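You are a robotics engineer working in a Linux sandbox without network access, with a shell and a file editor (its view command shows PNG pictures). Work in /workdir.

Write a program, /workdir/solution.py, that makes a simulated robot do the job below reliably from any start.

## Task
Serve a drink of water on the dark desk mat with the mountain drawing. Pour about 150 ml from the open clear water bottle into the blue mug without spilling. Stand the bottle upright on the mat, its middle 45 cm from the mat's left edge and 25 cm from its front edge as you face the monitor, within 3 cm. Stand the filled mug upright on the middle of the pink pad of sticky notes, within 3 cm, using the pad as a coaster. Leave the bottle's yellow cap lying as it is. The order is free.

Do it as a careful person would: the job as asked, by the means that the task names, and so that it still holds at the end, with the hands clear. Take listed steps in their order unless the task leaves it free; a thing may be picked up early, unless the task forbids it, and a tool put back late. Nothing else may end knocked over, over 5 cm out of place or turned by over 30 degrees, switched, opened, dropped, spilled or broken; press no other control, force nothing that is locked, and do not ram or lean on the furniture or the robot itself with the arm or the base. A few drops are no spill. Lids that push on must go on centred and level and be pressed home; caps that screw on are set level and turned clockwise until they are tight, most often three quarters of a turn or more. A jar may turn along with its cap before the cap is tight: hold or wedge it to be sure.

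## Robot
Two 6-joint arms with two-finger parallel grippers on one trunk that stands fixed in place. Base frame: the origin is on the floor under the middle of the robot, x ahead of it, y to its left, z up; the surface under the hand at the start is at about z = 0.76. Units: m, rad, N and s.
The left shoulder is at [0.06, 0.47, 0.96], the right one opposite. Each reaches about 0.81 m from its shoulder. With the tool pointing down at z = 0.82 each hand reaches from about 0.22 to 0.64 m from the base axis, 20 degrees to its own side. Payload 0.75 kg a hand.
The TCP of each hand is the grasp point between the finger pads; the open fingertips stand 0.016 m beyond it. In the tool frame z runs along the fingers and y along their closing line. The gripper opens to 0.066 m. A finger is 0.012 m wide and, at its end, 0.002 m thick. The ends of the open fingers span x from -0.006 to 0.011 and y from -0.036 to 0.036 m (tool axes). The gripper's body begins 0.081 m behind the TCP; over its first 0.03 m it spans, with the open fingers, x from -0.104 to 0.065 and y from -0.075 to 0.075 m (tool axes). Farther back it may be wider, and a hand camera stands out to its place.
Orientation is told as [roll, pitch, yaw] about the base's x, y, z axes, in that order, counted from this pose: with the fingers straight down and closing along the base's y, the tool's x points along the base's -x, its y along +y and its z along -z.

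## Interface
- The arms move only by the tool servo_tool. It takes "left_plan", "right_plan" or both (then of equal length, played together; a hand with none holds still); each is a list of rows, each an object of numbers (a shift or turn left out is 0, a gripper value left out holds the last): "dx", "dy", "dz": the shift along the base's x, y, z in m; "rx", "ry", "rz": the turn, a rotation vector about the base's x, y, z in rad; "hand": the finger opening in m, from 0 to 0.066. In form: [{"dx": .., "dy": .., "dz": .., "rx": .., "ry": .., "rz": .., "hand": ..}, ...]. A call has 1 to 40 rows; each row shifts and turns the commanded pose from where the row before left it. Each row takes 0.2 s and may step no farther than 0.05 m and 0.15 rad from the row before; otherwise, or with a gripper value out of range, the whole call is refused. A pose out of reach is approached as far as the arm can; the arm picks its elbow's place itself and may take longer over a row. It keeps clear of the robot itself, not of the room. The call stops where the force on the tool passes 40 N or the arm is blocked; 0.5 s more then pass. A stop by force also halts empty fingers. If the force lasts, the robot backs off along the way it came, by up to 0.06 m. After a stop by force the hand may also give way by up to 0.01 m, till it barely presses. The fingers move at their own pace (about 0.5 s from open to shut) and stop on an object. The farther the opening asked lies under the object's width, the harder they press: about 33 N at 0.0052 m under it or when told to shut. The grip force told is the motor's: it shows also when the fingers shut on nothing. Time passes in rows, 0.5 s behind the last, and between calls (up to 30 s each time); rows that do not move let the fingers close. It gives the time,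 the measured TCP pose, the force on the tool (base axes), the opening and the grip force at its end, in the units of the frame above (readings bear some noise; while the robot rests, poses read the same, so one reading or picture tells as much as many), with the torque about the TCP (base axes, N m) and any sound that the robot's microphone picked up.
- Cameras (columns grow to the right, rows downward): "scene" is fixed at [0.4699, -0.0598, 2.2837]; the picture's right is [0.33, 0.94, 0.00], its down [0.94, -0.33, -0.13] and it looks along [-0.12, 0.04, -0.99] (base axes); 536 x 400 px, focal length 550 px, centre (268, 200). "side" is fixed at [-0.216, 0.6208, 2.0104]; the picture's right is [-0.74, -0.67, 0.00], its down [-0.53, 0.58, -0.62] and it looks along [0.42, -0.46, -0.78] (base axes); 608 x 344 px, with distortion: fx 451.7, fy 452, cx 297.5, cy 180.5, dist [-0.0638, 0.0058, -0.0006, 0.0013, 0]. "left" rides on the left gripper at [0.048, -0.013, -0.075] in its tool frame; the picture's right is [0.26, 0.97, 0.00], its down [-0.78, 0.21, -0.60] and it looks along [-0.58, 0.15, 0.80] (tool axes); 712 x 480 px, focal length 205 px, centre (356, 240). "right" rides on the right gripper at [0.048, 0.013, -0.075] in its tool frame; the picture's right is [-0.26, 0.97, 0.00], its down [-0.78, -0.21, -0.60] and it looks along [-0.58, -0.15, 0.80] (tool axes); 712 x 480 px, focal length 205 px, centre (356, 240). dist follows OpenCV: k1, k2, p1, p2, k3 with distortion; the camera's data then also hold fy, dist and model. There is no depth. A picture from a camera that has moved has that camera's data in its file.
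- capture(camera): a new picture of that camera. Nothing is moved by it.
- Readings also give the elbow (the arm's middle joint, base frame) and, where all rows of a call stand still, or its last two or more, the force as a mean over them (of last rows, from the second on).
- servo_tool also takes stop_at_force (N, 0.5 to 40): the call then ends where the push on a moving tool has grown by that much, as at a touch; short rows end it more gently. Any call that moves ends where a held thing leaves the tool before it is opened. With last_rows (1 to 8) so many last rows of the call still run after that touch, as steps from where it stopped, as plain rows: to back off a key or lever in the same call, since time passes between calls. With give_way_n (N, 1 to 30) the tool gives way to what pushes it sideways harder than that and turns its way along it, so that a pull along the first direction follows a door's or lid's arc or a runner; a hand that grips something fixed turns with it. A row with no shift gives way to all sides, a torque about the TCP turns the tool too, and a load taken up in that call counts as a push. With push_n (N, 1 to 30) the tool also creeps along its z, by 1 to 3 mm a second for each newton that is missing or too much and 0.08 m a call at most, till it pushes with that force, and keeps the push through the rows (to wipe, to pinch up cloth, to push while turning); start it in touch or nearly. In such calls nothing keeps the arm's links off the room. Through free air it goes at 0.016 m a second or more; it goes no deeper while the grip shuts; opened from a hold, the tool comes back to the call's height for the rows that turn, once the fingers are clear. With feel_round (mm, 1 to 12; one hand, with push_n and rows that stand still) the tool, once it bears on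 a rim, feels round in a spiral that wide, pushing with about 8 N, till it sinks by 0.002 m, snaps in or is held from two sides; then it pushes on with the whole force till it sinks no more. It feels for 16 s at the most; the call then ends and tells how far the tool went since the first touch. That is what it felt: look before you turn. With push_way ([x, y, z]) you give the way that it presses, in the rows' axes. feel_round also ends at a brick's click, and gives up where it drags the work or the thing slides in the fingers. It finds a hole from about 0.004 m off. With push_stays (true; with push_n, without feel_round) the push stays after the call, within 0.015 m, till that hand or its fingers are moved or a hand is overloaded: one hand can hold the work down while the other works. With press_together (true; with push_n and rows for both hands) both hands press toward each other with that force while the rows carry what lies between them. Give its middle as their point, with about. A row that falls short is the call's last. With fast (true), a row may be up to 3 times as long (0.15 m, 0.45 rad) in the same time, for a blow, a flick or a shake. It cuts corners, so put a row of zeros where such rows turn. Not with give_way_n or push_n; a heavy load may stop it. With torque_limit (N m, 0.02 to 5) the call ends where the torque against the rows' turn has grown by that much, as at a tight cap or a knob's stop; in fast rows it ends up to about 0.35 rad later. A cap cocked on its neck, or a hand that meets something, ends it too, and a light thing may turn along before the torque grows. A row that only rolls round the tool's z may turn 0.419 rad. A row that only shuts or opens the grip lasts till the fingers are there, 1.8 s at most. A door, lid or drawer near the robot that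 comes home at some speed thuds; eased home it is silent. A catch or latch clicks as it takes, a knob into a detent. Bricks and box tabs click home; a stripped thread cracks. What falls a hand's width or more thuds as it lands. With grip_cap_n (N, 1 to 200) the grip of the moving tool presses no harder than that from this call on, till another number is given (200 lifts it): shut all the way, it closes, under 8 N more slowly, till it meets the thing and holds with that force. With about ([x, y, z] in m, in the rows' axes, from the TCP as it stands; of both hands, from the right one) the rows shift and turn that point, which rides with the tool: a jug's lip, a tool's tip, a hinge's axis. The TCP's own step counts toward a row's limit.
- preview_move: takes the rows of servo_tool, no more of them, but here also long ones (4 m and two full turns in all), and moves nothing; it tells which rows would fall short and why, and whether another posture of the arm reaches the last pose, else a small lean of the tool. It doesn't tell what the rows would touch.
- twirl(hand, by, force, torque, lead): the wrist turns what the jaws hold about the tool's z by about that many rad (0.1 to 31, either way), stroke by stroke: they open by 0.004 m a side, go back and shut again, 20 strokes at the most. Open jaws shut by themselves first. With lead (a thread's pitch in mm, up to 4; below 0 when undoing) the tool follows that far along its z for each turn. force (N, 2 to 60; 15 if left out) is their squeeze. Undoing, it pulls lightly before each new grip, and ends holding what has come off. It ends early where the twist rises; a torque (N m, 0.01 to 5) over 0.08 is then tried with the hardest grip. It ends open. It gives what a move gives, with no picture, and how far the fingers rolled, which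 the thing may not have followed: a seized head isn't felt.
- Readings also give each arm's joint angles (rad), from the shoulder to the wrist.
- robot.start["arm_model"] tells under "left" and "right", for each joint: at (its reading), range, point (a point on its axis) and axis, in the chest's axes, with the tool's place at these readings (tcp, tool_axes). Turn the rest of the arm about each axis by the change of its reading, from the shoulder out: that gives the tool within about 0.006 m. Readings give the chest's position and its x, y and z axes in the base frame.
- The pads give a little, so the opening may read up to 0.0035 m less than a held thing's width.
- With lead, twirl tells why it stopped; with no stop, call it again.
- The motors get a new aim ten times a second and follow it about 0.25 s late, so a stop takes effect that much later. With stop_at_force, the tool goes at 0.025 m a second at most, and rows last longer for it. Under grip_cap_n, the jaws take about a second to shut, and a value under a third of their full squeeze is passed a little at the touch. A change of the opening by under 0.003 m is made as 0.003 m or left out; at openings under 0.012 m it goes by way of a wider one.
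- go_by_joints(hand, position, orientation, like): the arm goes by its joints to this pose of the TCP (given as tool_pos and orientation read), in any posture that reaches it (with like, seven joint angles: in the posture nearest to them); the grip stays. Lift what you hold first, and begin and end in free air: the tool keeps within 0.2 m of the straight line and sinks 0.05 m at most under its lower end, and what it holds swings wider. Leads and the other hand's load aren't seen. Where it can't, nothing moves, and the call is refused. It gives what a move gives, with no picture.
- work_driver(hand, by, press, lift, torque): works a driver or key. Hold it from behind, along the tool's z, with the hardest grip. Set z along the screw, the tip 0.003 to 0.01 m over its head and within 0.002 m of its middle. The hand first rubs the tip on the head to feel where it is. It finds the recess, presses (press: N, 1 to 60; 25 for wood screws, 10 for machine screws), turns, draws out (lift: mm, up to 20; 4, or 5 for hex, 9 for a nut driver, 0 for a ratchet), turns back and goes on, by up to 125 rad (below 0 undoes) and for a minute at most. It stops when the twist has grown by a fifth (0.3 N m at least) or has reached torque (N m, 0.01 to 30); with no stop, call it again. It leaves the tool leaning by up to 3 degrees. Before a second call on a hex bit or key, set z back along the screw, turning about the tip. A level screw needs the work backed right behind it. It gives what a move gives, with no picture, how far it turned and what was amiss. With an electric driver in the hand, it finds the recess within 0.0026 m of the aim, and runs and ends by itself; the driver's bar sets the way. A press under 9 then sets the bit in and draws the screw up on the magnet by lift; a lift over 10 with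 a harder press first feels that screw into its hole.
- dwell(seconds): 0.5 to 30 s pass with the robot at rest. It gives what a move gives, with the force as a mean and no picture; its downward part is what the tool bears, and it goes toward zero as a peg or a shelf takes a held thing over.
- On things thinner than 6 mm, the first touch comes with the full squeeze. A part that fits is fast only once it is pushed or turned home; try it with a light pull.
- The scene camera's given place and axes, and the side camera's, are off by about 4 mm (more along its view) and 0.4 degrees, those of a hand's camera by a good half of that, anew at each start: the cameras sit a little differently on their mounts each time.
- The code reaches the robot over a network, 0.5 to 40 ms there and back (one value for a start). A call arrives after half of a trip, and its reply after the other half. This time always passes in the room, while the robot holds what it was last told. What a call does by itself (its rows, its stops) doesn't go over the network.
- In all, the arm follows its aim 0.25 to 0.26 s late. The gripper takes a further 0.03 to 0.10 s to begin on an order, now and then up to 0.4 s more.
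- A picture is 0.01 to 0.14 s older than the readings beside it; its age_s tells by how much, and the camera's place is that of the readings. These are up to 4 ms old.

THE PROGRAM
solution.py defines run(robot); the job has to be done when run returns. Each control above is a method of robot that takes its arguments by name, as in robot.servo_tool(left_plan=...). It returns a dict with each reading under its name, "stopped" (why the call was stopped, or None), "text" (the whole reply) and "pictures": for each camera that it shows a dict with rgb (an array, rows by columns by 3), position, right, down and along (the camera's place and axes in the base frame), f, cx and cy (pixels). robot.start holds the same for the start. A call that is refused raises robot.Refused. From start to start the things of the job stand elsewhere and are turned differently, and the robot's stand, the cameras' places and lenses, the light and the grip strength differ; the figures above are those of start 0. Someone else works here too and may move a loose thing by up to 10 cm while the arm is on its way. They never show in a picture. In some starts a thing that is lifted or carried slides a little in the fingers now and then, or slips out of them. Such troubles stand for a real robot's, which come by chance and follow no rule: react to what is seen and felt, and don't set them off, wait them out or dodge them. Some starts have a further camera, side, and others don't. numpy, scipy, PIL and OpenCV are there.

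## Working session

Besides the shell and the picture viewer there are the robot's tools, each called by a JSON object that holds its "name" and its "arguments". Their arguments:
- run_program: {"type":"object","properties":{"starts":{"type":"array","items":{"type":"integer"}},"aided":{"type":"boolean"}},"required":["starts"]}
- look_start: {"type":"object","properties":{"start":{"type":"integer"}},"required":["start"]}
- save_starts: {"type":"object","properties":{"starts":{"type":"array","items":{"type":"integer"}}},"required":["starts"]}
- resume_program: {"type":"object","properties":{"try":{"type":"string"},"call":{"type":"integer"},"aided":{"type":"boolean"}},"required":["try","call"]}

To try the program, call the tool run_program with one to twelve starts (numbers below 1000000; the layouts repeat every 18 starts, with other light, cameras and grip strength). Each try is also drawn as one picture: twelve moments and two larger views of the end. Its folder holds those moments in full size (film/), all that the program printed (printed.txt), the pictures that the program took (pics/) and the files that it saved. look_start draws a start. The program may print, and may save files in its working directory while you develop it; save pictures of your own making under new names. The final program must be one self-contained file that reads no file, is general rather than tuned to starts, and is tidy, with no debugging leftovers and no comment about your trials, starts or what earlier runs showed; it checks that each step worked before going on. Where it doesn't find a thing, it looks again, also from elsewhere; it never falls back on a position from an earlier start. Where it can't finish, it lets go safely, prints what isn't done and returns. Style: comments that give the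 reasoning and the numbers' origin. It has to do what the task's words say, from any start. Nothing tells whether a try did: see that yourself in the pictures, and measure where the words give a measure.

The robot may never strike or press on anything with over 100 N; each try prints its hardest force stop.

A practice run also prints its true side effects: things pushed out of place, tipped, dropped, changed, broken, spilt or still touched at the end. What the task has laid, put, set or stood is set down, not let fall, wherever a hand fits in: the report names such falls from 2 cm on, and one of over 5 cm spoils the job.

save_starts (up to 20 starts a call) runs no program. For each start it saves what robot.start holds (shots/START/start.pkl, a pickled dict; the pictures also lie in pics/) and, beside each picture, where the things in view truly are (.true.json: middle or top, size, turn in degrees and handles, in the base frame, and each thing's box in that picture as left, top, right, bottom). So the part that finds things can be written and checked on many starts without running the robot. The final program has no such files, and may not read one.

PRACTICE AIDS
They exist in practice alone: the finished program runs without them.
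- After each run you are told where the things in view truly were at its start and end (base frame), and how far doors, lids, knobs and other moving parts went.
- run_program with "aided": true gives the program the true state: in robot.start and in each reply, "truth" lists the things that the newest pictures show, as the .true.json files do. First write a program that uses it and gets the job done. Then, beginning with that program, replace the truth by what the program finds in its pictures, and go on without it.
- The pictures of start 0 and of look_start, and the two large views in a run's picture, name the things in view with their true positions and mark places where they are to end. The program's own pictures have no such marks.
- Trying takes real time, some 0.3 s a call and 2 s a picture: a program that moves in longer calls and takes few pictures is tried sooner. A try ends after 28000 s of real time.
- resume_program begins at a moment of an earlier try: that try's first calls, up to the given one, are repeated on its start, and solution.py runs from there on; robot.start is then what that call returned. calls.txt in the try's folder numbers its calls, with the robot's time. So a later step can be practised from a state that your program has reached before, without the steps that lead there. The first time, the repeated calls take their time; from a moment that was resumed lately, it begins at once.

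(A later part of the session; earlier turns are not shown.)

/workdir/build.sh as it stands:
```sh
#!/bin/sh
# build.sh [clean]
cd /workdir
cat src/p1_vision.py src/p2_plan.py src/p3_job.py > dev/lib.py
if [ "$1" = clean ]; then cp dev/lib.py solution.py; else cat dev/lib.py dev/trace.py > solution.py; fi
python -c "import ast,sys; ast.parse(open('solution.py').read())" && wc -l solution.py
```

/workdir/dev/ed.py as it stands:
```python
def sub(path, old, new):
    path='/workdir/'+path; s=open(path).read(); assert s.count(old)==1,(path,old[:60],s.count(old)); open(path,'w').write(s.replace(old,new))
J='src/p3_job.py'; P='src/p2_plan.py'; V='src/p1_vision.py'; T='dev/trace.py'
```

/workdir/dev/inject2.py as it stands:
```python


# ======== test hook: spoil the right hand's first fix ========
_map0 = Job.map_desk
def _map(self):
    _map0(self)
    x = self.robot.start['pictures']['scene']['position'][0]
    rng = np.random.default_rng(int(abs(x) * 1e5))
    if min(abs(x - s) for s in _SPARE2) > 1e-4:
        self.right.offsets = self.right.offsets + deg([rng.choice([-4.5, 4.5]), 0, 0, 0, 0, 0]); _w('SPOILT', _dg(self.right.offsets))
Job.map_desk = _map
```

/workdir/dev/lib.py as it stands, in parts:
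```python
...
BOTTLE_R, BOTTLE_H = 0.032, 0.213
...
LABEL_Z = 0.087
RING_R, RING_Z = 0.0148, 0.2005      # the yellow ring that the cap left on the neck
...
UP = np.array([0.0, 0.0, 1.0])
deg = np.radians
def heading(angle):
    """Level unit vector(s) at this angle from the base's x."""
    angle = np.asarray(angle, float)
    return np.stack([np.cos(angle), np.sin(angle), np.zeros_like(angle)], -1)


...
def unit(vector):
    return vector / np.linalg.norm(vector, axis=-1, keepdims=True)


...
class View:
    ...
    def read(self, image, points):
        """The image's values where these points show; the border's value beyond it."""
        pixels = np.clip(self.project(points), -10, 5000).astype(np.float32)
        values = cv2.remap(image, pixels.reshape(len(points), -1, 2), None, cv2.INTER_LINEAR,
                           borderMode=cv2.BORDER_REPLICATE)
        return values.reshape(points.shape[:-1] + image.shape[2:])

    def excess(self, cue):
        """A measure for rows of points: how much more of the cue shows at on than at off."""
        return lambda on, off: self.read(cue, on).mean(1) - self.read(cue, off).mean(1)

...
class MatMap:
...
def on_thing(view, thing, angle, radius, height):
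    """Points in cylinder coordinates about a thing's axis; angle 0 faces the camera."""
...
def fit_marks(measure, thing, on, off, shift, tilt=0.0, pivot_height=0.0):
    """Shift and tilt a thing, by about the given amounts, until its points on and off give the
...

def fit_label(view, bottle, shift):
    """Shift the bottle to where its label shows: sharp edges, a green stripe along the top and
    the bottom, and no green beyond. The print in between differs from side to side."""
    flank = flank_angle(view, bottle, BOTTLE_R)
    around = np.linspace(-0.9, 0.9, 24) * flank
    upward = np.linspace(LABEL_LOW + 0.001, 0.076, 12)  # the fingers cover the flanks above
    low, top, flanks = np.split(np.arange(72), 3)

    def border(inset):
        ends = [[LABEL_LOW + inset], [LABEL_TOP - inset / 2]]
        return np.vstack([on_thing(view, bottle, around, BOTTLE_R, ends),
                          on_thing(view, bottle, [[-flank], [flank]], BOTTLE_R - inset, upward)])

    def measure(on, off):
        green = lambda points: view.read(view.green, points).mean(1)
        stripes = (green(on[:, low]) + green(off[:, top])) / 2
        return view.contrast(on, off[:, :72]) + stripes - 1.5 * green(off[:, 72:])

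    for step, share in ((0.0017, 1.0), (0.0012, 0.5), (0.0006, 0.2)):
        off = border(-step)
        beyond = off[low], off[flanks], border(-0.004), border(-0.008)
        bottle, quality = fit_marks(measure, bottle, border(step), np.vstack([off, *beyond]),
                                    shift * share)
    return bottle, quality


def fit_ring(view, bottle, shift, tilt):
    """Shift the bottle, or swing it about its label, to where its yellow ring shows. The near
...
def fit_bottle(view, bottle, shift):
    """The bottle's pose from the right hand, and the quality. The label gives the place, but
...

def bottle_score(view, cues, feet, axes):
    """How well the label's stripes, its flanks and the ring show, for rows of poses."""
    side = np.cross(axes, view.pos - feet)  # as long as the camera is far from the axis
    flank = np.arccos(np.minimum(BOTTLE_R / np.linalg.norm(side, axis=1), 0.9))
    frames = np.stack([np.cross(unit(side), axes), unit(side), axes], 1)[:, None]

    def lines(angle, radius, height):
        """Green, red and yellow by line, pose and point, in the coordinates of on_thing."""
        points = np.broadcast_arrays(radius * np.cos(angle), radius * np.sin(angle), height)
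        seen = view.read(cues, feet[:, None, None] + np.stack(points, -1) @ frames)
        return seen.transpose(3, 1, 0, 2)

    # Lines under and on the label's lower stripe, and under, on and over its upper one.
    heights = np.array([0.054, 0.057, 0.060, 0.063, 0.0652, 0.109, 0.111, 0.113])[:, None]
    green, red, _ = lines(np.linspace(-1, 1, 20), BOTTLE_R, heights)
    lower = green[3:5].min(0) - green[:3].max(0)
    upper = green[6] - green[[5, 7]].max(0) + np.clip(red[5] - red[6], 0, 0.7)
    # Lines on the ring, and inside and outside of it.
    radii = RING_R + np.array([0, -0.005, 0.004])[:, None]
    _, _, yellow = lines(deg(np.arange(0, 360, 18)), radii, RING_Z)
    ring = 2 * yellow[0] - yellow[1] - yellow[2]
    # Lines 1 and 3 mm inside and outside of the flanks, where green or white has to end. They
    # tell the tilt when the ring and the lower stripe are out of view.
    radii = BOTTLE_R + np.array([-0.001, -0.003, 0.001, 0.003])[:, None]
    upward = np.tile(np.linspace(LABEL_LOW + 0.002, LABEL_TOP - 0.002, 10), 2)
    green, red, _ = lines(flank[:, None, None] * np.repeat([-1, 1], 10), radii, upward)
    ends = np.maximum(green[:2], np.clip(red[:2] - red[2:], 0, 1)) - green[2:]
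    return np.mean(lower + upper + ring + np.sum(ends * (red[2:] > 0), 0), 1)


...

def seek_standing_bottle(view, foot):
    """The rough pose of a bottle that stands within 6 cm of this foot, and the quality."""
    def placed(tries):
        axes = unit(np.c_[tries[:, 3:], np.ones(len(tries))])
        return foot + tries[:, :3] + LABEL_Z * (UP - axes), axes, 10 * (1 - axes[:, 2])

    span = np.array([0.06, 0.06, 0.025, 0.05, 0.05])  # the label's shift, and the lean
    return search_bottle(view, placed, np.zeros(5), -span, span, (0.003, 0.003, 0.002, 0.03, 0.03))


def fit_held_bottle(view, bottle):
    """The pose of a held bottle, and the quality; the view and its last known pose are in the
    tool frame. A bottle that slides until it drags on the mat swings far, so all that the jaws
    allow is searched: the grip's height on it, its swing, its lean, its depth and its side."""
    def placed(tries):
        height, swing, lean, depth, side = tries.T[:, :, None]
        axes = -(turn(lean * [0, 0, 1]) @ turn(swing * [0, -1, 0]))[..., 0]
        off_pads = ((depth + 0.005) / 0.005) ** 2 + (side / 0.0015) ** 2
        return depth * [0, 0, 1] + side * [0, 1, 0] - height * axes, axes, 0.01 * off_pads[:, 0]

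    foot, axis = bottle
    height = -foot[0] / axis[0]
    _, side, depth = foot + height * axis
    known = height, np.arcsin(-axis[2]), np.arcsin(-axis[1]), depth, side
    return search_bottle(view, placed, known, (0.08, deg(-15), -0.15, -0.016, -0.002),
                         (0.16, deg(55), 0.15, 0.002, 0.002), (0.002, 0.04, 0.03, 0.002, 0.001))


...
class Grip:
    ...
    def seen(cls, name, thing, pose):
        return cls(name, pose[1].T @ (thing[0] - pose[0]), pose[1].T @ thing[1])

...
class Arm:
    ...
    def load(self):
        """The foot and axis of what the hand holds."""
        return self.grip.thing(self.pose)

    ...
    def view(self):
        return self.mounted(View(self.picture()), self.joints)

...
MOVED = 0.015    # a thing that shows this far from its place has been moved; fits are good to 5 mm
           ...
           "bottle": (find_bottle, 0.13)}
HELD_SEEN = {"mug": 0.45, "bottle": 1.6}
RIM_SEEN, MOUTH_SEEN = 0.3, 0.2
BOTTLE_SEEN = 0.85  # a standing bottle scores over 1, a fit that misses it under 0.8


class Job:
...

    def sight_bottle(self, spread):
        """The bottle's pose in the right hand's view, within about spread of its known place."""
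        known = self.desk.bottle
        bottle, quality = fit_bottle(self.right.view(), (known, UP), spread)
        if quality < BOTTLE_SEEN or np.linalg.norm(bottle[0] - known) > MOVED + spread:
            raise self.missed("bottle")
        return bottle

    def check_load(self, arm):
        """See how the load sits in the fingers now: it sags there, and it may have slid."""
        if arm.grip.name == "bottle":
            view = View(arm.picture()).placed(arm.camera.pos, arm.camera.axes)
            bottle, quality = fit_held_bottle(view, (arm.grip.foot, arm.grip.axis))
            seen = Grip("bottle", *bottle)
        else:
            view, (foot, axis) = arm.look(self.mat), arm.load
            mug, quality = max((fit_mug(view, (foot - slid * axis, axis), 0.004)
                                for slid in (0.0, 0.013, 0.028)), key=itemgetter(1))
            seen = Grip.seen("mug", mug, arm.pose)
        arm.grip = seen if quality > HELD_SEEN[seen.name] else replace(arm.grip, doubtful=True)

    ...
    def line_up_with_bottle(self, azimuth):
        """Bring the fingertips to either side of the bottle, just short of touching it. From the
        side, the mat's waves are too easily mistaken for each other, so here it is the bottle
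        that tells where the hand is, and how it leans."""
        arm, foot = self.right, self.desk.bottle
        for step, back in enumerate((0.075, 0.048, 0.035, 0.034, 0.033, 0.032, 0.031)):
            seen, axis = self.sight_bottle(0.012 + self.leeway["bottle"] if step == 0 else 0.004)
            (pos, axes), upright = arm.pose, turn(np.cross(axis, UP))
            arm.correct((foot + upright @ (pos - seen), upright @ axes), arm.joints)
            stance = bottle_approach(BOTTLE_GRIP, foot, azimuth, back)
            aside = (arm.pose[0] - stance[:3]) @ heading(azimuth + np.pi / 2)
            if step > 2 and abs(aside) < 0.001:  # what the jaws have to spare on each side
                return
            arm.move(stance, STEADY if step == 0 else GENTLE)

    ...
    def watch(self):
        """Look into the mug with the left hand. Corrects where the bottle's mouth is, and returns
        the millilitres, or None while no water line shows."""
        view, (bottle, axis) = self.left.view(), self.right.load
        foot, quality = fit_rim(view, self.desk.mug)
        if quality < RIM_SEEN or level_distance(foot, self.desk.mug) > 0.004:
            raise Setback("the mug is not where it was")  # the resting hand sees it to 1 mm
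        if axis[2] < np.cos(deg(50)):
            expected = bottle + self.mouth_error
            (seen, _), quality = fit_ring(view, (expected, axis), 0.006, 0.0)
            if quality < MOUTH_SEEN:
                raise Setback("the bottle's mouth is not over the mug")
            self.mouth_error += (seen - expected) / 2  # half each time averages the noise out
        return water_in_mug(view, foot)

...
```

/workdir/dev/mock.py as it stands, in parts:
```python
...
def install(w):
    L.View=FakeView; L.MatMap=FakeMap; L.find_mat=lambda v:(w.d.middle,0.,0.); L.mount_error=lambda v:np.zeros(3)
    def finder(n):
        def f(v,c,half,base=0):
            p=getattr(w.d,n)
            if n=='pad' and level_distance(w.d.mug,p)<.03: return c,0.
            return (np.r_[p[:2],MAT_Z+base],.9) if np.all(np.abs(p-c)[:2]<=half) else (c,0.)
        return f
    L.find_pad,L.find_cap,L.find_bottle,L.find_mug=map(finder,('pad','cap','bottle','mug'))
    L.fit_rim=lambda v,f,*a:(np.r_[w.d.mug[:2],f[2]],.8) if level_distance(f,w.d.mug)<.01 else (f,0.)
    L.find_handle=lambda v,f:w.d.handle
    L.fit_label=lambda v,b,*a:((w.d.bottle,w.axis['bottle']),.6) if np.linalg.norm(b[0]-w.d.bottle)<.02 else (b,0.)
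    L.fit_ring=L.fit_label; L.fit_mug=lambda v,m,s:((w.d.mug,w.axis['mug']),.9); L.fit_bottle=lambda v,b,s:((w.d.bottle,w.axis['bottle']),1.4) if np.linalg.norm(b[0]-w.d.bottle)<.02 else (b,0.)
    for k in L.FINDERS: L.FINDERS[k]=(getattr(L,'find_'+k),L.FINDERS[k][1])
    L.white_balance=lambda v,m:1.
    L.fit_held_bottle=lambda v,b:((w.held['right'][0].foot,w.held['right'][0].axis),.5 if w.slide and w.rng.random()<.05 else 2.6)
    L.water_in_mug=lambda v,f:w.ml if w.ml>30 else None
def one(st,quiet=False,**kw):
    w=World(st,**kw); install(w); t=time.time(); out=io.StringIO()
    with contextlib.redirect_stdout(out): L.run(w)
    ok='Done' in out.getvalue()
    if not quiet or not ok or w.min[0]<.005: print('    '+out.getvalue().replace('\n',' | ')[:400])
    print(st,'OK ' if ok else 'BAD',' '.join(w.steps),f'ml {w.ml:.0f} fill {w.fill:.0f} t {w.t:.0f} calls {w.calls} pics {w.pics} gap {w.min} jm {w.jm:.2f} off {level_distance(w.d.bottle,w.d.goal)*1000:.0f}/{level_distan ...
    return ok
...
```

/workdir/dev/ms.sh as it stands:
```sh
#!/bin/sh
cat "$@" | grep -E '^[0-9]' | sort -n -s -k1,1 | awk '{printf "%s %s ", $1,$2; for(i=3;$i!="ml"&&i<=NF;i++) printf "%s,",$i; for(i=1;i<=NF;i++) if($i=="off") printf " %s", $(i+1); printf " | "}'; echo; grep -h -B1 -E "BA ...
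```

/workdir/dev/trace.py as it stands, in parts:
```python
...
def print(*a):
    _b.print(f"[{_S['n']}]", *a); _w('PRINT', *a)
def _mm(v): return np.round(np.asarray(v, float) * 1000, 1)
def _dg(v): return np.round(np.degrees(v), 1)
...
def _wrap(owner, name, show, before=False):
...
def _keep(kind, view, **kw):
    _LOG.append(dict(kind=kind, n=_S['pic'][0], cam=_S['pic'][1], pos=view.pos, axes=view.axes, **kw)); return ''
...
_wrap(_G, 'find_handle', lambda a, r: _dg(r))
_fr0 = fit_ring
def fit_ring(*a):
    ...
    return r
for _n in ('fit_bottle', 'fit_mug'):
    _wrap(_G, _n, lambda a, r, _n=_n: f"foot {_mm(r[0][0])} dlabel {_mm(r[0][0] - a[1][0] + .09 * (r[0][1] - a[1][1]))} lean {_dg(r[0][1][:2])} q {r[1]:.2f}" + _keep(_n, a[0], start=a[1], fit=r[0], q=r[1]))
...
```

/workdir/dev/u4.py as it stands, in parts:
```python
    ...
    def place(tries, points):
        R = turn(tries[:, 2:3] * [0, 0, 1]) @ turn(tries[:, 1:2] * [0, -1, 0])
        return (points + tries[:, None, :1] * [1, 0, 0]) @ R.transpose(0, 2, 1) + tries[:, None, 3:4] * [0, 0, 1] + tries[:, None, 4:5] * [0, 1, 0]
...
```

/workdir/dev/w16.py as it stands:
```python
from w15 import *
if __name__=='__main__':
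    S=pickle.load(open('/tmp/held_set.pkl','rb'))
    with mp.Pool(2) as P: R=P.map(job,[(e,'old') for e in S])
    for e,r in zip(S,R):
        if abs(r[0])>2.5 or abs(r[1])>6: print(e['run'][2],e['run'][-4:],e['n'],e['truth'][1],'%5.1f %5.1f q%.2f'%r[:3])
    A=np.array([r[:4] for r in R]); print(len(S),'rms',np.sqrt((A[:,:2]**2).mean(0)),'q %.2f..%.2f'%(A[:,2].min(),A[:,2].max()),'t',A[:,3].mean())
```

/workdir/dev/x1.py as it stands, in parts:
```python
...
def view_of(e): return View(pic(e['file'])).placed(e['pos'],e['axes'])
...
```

```bash
cd /workdir; cp -r src /tmp/src_v14; python - <<'EOF'
import sys,re; sys.path.insert(0,'dev')
from ed import *
s=open(V).read()
a=s.index('def fit_label('); b=s.index('def bottle_score(')
s=s[:a]+'''def fit_mouth(view, bottle):
    """The foot of a tilted bottle, shifted by about 6 mm to where its yellow ring shows, and the
    quality. The near side counts more, as the neck veils the far one."""
    around = np.r_[np.linspace(-np.pi, np.pi, 20, endpoint=False), np.linspace(-1.5, 1.5, 20)]
    on = on_thing(view, bottle, around, RING_R, RING_Z)
    off = on_thing(view, bottle, around, RING_R + np.array([[-0.005], [0.004]]), RING_Z)
    (foot, _), quality = fit_marks(view.excess(view.yellow), bottle, on, off, 0.006)
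    return foot, quality


'''+s[b:]
open(V,'w').write(s)
sub(V,'''    """How well the label's stripes, its flanks and the ring show, for rows of poses."""''',
'''    """How well the label's green stripes, its flanks and the ring show, for rows of poses. The
    print between the stripes differs from side to side, and the rest of the bottle is clear."""''')
sub(V,'''    # Lines under and on the label's lower stripe, and under, on and over its upper one.
    heights = np.array([0.054, 0.057, 0.060, 0.063, 0.0652, 0.109, 0.111, 0.113])[:, None]
    green, red, _ = lines(np.linspace(-1, 1, 20), BOTTLE_R, heights)
    lower = green[3:5].min(0) - green[:3].max(0)
    upper = green[6] - green[[5, 7]].max(0) + np.clip(red[5] - red[6], 0, 0.7)
''','''    # Lines under and on the label's lower stripe, then on, under and over its upper one.
    heights = np.array([0.054, 0.057, 0.060, 0.063, 0.0652, 0.111, 0.109, 0.113, 0.116, 0.120])
    green, red, _ = lines(np.linspace(-1, 1, 20), BOTTLE_R, heights[:, None])
    lower = green[3:5].min(0) - green[:3].max(0)
    upper = green[5] - green[6:].max(0) + np.clip(red[6] - red[5], 0, 0.7)
''')
sub(V,'''def seek_standing_bottle(view, foot):
    """The rough pose of a bottle that stands within 6 cm of this foot, and the quality."""''',
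'''def fit_standing_bottle(view, foot, reach):
    """The pose of a bottle that stands within reach of this foot, and the quality."""''')
sub(V,'''    span = np.array([0.06, 0.06, 0.025, 0.05, 0.05])  # the label's shift, and the lean''',
'''    span = np.array([reach, reach, reach / 2, 0.05, 0.05])  # the label's shift, and the lean''')
sub(V,'((depth + 0.005) / 0.005) ** 2 + (side / 0.0015) ** 2','((depth + 0.005) / 0.01) ** 2 + (side / 0.003) ** 2')
sub(V,'(0.08, deg(-15), -0.15, -0.016, -0.002),','(0.08, deg(-15), -0.15, -0.026, -0.004),')
sub(V,'(0.16, deg(55), 0.15, 0.002, 0.002)','(0.16, deg(55), 0.15, 0.002, 0.004)')
sub(J,'''    def sight_bottle(self, spread):
        """The bottle's pose in the right hand's view, within about spread of its known place."""
        known = self.desk.bottle
        bottle, quality = fit_bottle(self.right.view(), (known, UP), spread)
        if quality < BOTTLE_SEEN or np.linalg.norm(bottle[0] - known) > MOVED + spread:
''','''    def sight_bottle(self, doubt):
        """The bottle's pose in the right hand's view; doubt is how far off that hand may be."""
        known, limit = self.desk.bottle, MOVED + doubt + self.leeway["bottle"]
        bottle, quality = fit_standing_bottle(self.right.view(), known, limit)
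        if quality < BOTTLE_SEEN or np.linalg.norm(bottle[0] - known) > limit:
''')
sub(J,'self.sight_bottle(0.012 + self.leeway["bottle"] if step == 0 else 0.004)','self.sight_bottle(0.012 if step == 0 else 0.004)')
sub(J,'(seen, _), quality = fit_ring(view, (expected, axis), 0.006, 0.0)','seen, quality = fit_mouth(view, (expected, axis))')
# trace
s=open(T).read()
a=s.index('_fr0 = fit_ring'); b=s.index("for _n in ('fit_bottle', 'fit_mug'):")
s=s[:a]+'''_wrap(_G, 'fit_mouth', lambda a, r: f"d {_mm(r[0] - a[1][0])} q {r[1]:.2f}" + _keep('fit_mouth', a[0], start=a[1], fit=r))
_wrap(_G, 'fit_standing_bottle', lambda a, r: f"foot {_mm(r[0][0])} dlabel {_mm(r[0][0] - a[1] + .09 * (r[0][1] - UP))} lean {_dg(r[0][1][:2])} q {r[1]:.2f}" + _keep('fit_bottle', a[0], start=(a[1], UP), fit=r[0], q=r[1]))
'''+s[b:].replace("for _n in ('fit_bottle', 'fit_mug'):","for _n in ('fit_mug',):")
open(T,'w').write(s)
s=open('dev/mock.py').read()
a=s.index('    L.fit_label='); b=s.index("    for k in L.FINDERS")
s=s[:a]+'''    L.fit_mouth=lambda v,b:(w.d.bottle,.6) if np.linalg.norm(b[0]-w.d.bottle)<.02 else (b[0],0.)
    L.fit_mug=lambda v,m,s:((w.d.mug,w.axis['mug']),.9); L.fit_standing_bottle=lambda v,f,r:((w.d.bottle,w.axis['bottle']),3.4) if np.linalg.norm(f-w.d.bottle)<r+.01 else ((f,UP),1.)
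'''+s[b:]
open('dev/mock.py','w').write(s)
EOF
./build.sh; grep -n "fit_marks\|flank_angle\|LABEL_Z\|\.contrast" dev/lib.py; cd dev; time python w16.py
```

```text
1947 solution.py
35:LABEL_Z = 0.087
432:        contrast = np.mean([view.contrast(at + across, at - across) for view in views], 0)
447:def fit_marks(measure, thing, on, off, shift, tilt=0.0, pivot_height=0.0):
465:def flank_angle(view, thing, radius):
477:    (foot, _), quality = fit_marks(view.excess(view.yellow), bottle, on, off, 0.006)
535:        return foot + tries[:, :3] + LABEL_Z * (UP - axes), axes, 10 * (1 - axes[:, 2])
562:        flank, radius = flank_angle(view, mug, MUG_R), MUG_R - step
573:        mug, quality = fit_marks(measure, mug, marks(step), marks(-step), shift * share,
1710:            desk.bottle = foot + LABEL_Z * (axis - UP) if upright else foot
0 1052 98 10  -2.3  -9.6 q3.63
0 1052 101 11  -3.6 -11.8 q3.78
0 1055 90 9  -2.2  -9.1 q3.29
0 1055 92 9  -2.1  -9.2 q3.25
0 1055 95 9  -2.0  -8.6 q3.25
0 1055 98 9  -2.7  -8.2 q3.25
0 1055 101 9  -1.9  -9.1 q3.25
0 1055 104 9  -1.9  -8.6 q3.27
0 1055 106 9  -2.0  -8.6 q3.28
0 1055 109 9  -2.0  -8.4 q3.24
0 1055 112 9  -2.0  -9.0 q3.23
0 1055 115 9  -2.1  -8.4 q3.23
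0 1055 118 9  -1.3  -9.1 q3.20
0 1055 121 9  -1.4  -8.6 q3.22
0 1055 124 9  -1.2  -9.1 q3.22
0 1055 127 10  -2.3  -8.8 q3.21
0 1055 130 10  -2.8  -9.1 q3.19
0 1055 133 10  -2.9  -8.1 q3.23
0 1055 136 10  -2.9  -8.7 q3.20
0 1055 139 10  -2.2  -8.7 q3.28
0 1055 142 10  -2.3  -9.1 q3.31
1 1052 90 0   0.6  -6.7 q3.79
1 1052 93 1   0.0  -8.9 q3.34
1 1052 96 45  -0.1  -7.3 q2.80
1 1052 165 45  -0.1  -6.7 q2.77
1 1052 167 1  -0.7  -8.3 q3.26
1 1052 174 2  -0.2  -7.8 q3.52
1 1052 177 1   0.3  -6.3 q3.33
1 1059 90 15  -4.0  -1.2 q3.29
2 1058 75 18  -5.2  -4.3 q2.94
2 1058 77 17  -3.9  -4.0 q2.95
2 1058 83 7  -4.7  -3.1 q2.77
2 1058 87 5  -4.0  -4.2 q2.73
2 1064 220 3   1.2   6.5 q2.95
2 1064 226 9  -4.6   4.2 q3.16
2 1064 229 6  -3.9   7.7 q3.06
2 1064 232 5  -3.7   4.4 q3.06
2 1064 235 3  -1.6  -8.7 q3.51
2 1064 288 3  -0.6   9.1 q3.44
2 1064 370 4  -3.5   8.2 q3.41
2 1064 376 5  -4.7  11.0 q3.22
2 1065 75 26  -5.9  -1.1 q2.79
2 1065 77 25  -7.0  -3.1 q2.75
2 1065 81 2   2.6   6.7 q3.64
2 1065 85 4   4.5   9.7 q3.15
2 1066 144 0   0.8  -7.4 q3.20
2 1066 147 1  -0.0  -9.0 q3.22
2 1066 150 2  -1.7 -12.4 q3.27
2 1066 153 45   0.1 -13.4 q2.72
2 1066 226 44   0.9 -13.7 q2.77
2 1066 228 2  -1.5 -11.9 q3.21
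2 1066 235 10  -2.6 -13.6 q4.44
2 1066 238 4  -3.1 -15.7 q4.40
2 1067 117 25  -9.3  -2.3 q2.82
2 1067 119 25  -9.3  -2.3 q2.87
2 1067 123 2   1.3   6.9 q3.18
2 1067 127 1   2.5   2.3 q2.85
2 1067 131 8  -4.8  -1.5 q2.91
2 1067 134 8  -4.5  -1.6 q3.02
2 1067 231 1   1.3   7.0 q4.34
2 1067 234 2   0.1   9.6 q4.29
2 1067 237 4  -3.9  13.5 q4.04
2 1067 240 43   1.9   7.3 q3.21
2 1067 245 43   1.1   7.2 q3.25
2 1067 248 4  -3.2  13.0 q4.07
2 1067 252 3  -2.7  11.2 q4.23
2 1067 255 3  -2.2   8.6 q4.25
2 1068 100 2  -1.6  -6.7 q3.65
382 rms [1.5 4.1] q 2.28..4.78 t 2.327744900350784
real	7m38.253s
user	13m40.064s
sys	1m15.340s
```

```bash
cd /workdir/dev; cat > x9.py <<'EOF'
from x1 import *
def job(e):
    rng=np.random.default_rng(e['n']); v=view_of(e); lab=lambda b:b[0]+LABEL_Z*b[1]
    lim=0.027 if e['k']==0 else 0.019
    st=e['fit'][0]+LABEL_Z*(e['fit'][1]-UP)+unit(rng.normal(size=3)*[1,1,.4])*lim*rng.uniform(.3,.95)
    b,q=fit_standing_bottle(v,st,lim)
    f=unit((lab(b)-v.pos)*[1,1,0]); M=np.array([f,np.cross(UP,f),UP])
    qf=df=0
    if e['k']==0:
        st=e['fit'][0]+heading(rng.uniform(0,7))*rng.uniform(.05,.1); bf,qf=fit_standing_bottle(v,st,lim); df=np.linalg.norm(lab(bf)-lab(e['fit']))*1000
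        if np.linalg.norm(bf[0]-st)>lim: qf=-qf
    return q,M@(lab(b)-lab(e['fit']))*1000,np.degrees(M@(b[1]-e['fit'][1]))[:2],qf,df
if __name__=='__main__':
    S=pickle.load(open('/tmp/sight_set.pkl','rb'))
    S=[e for e in S if e['run'][:3] in('020','021') and e['q']>1 and e['k'] in(0,1,3,5) and not(e['run']=='021_start1058' and e['n']>70)]
    with mp.Pool(2) as P: R=P.map(job,S)
    for k in (0,1,3,5):
        I=[i for i,e in enumerate(S) if e['k']==k]
        A=np.array([np.r_[R[i][0],R[i][1],R[i][2]] for i in I])
        print(k,len(I),'q %.2f..%.2f'%(A[:,0].min(),A[:,0].max()),'mean',np.round(np.median(A[:,1:6],0),2).tolist(),'sd',np.round(A[:,1:6].std(0),2).tolist())
    for e,r in zip(S,R):
        if abs(r[1][1])>0.8 or abs(r[1][0])>2.5 or np.abs(r[2]).max()>2: print(e['run'],e['n'],e['k'],'q %.2f/%.2f'%(r[0],e['q']),r[1],r[2])
    print([(round(r[3],2),round(r[4])) for e,r in zip(S,R) if e['k']==0])
EOF
time python x9.py
```

```text
0 26 q 2.18..4.30 mean [0.06, -0.07, -0.41, 0.75, -0.05] sd [1.17, 0.39, 0.29, 0.78, 0.46]
1 24 q 2.65..4.65 mean [0.09, -0.09, 0.06, 0.05, 0.07] sd [0.82, 0.2, 0.11, 0.41, 0.23]
3 24 q 2.61..4.36 mean [0.21, 0.02, 0.12, -0.07, 0.05] sd [0.41, 0.17, 0.12, 0.15, 0.17]
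5 24 q 2.89..4.06 mean [0.19, -0.07, 0.1, -0.09, 0.07] sd [0.17, 0.1, 0.13, 0.13, 0.13]
020_start1056 52 0 q 2.18/1.14 [ 4.6 -1.  -1. ] [-0.4 -0.3]
020_start1056 100 1 q 2.80/1.53 [ 2.7 -0.   0.2] [-1.3 -0.3]
020_start1057 48 0 q 2.75/1.04 [ 0.9  0.4 -0.9] [2.4 0.5]
021_start1060 17 0 q 3.88/1.36 [-1.6 -0.9 -0.8] [2.1 0.9]
[(-1.87, 59), (1.85, 77), (-1.58, 21), (-2.99, 4), (0.91, 80), (2.04, 60), (-1.26, 40), (0.88, 82), (-1.0, 57), (-0.64, 85), (-1.13, 68), (1.52, 89), (0.91, 80), (-1.02, 73), (-1.83, 65), (-1.14, 31), (-1.15, 23), (-1.71, 59), (-1.72, 61), (-2.22, 27), (-2.13, 45), (1.18, 123), (-1.92, 26), (-1.93, 24), (-1.41, 61), (-0.87, 122)]
real	2m11.902s
user	3m42.098s
sys	0m20.530s
```

```bash
cd /workdir; python - <<'EOF'
import sys,re; sys.path.insert(0,'dev')
from ed import *
sub(V,'''def fit_standing_bottle(view, foot, reach):
    """The pose of a bottle that stands within reach of this foot, and the quality."""''',
'''def fit_standing_bottle(view, foot):
    """The pose of the bottle that stands near this foot, and the quality. The search is wide, so
    that a bottle that has been moved is seen as that, and no clutter is taken for it."""''')
sub(V,'np.array([reach, reach, reach / 2, 0.05, 0.05])','np.array([0.07, 0.07, 0.025, 0.05, 0.05])')
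sub(J,'fit_standing_bottle(self.right.view(), known, limit)','fit_standing_bottle(self.right.view(), known)')
s=open('dev/mock.py').read().replace("lambda v,f,r:((w.d.bottle,w.axis['bottle']),3.4) if np.linalg.norm(f-w.d.bottle)<r+.01","lambda v,f:((w.d.bottle,w.axis['bottle']),3.4) if np.linalg.norm(f-w.d.bottle)<.07"); open('dev/mock.py','w').write(s)
EOF
./build.sh; cd dev; sed -i 's/fit_standing_bottle(v,st,lim)/fit_standing_bottle(v,st)/g' x9.py; time python x9.py
```

```text
1948 solution.py
0 26 q 2.18..4.30 mean [0.1, -0.07, -0.41, 0.73, -0.04] sd [1.17, 0.38, 0.29, 0.79, 0.45]
1 24 q 2.65..4.65 mean [0.06, -0.09, 0.06, 0.04, 0.07] sd [0.82, 0.2, 0.11, 0.41, 0.23]
3 24 q 2.61..4.36 mean [0.24, 0.04, 0.11, -0.05, 0.08] sd [0.42, 0.17, 0.12, 0.16, 0.17]
5 24 q 2.89..4.06 mean [0.19, -0.07, 0.12, -0.08, 0.08] sd [0.18, 0.11, 0.13, 0.12, 0.13]
020_start1056 52 0 q 2.18/1.14 [ 4.6 -1.  -1. ] [-0.5 -0.3]
020_start1056 100 1 q 2.80/1.53 [ 2.7 -0.   0.2] [-1.4 -0.3]
020_start1057 48 0 q 2.75/1.04 [ 0.9  0.4 -1. ] [2.4 0.5]
021_start1060 17 0 q 3.88/1.36 [-1.5 -0.9 -0.8] [2.1 0.9]
[(-3.3, 4), (-4.01, 1), (-3.93, 1), (-3.3, 1), (-4.09, 1), (-3.04, 1), (-3.83, 1), (-2.06, 23), (-3.81, 1), (-1.39, 86), (-3.02, 2), (-2.17, 12), (-3.36, 1), (-1.68, 55), (-1.93, 84), (-3.18, 1), (-3.12, 2), (-3.49, 1), (-2.25, 18), (-3.56, 0), (-3.88, 2), (-2.68, 17), (-3.27, 0), (-3.93, 1), (-1.88, 119), (-2.8, 2)]
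real	2m27.057s
user	4m8.688s
sys	0m25.900s
```

```bash
cd /workdir; python - <<'EOF'
import sys,re; sys.path.insert(0,'dev')
from ed import *
sub(J,'''HELD_SEEN = {"mug": 0.45, "bottle": 1.6}
RIM_SEEN, MOUTH_SEEN = 0.3, 0.2
BOTTLE_SEEN = 0.85  # a standing bottle scores over 1, a fit that misses it under 0.8
''','''POSE_SEEN = {"mug": 0.45, "bottle": 1.6}
RIM_SEEN, MOUTH_SEEN = 0.3, 0.2
''')
sub(J,'if quality < BOTTLE_SEEN or','if quality < POSE_SEEN["bottle"] or')
sub(J,'HELD_SEEN[seen.name]','POSE_SEEN[seen.name]')
EOF
./build.sh; awk 'length>100' dev/lib.py; cd dev; (timeout 560 python mock.py plain 1 > /tmp/m_plain.txt 2>&1 &  timeout 560 python mock.py bottle 2 > /tmp/m_bottle.txt 2>&1; wait); ./ms.sh /tmp/m_plain.txt; ./ms.sh /tmp/m_bottle.txt
```

```text
1947 solution.py
0 OK lm,rb, 0/4/14 | 1 OK lm,rb, 0/5/13 | 2 OK lm,rb, 1/5/13 | 3 OK lm,rb, 0/6/13 | 4 OK lm,rb, 0/5/13 | 5 OK lm,rb, 0/6/12 | 6 OK lm,rb, 1/6/12 | 7 OK lm,rb, 0/7/11 | 8 OK lm,rb,rm, 7/5/13 | 9 OK lm,rb,rm, 4/5/13 | 10 OK lm,rb,rm, 4/6/12 | 11 OK lm,rb, 1/8/10 | 12 OK lm,rb, 1/5/13 | 13 OK lm,rb, 0/4/14 | 14 OK lm,rb, 1/6/12 | 15 OK lm,rb,rm, 0/5/13 | 16 OK rb,rm, 1/5/13 | 17 OK lm,rb, 0/5/13 | 
0 OK lm,rb, 1/5/13 | 1 OK lm,rb, 0/6/12 | 2 OK lm,rb, 0/5/13 | 3 OK lm,rb, 0/3/15 | 4 OK lm,rb, 0/5/13 | 5 OK lm,rb, 0/4/14 | 6 OK lm,rb, 1/6/12 | 7 OK lm,rb, 0/6/12 | 8 OK lm,rb,rm, 7/6/12 | 9 OK lm,rb,rm, 1/6/12 | 10 OK lm,rb,rm, 4/4/14 | 11 OK lm,rb, 0/3/15 | 12 OK lm,rb, 1/3/15 | 13 OK lm,rb, 0/2/16 | 14 OK lm,rb, 1/3/15 | 15 OK lm,rb,rm, 0/5/13 | 16 OK rb,rm, 1/5/13 | 17 OK lm,rb, 1/4/15 | 
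```

```bash
cd /workdir; cp -r src /tmp/src_v15; ./build.sh; cat dev/inject.py >> solution.py; echo '_SPARE2=[9.]' >> solution.py; cat dev/inject2.py >> solution.py; python -c "import ast;ast.parse(open('solution.py').read())"
```

```text
1947 solution.py
```

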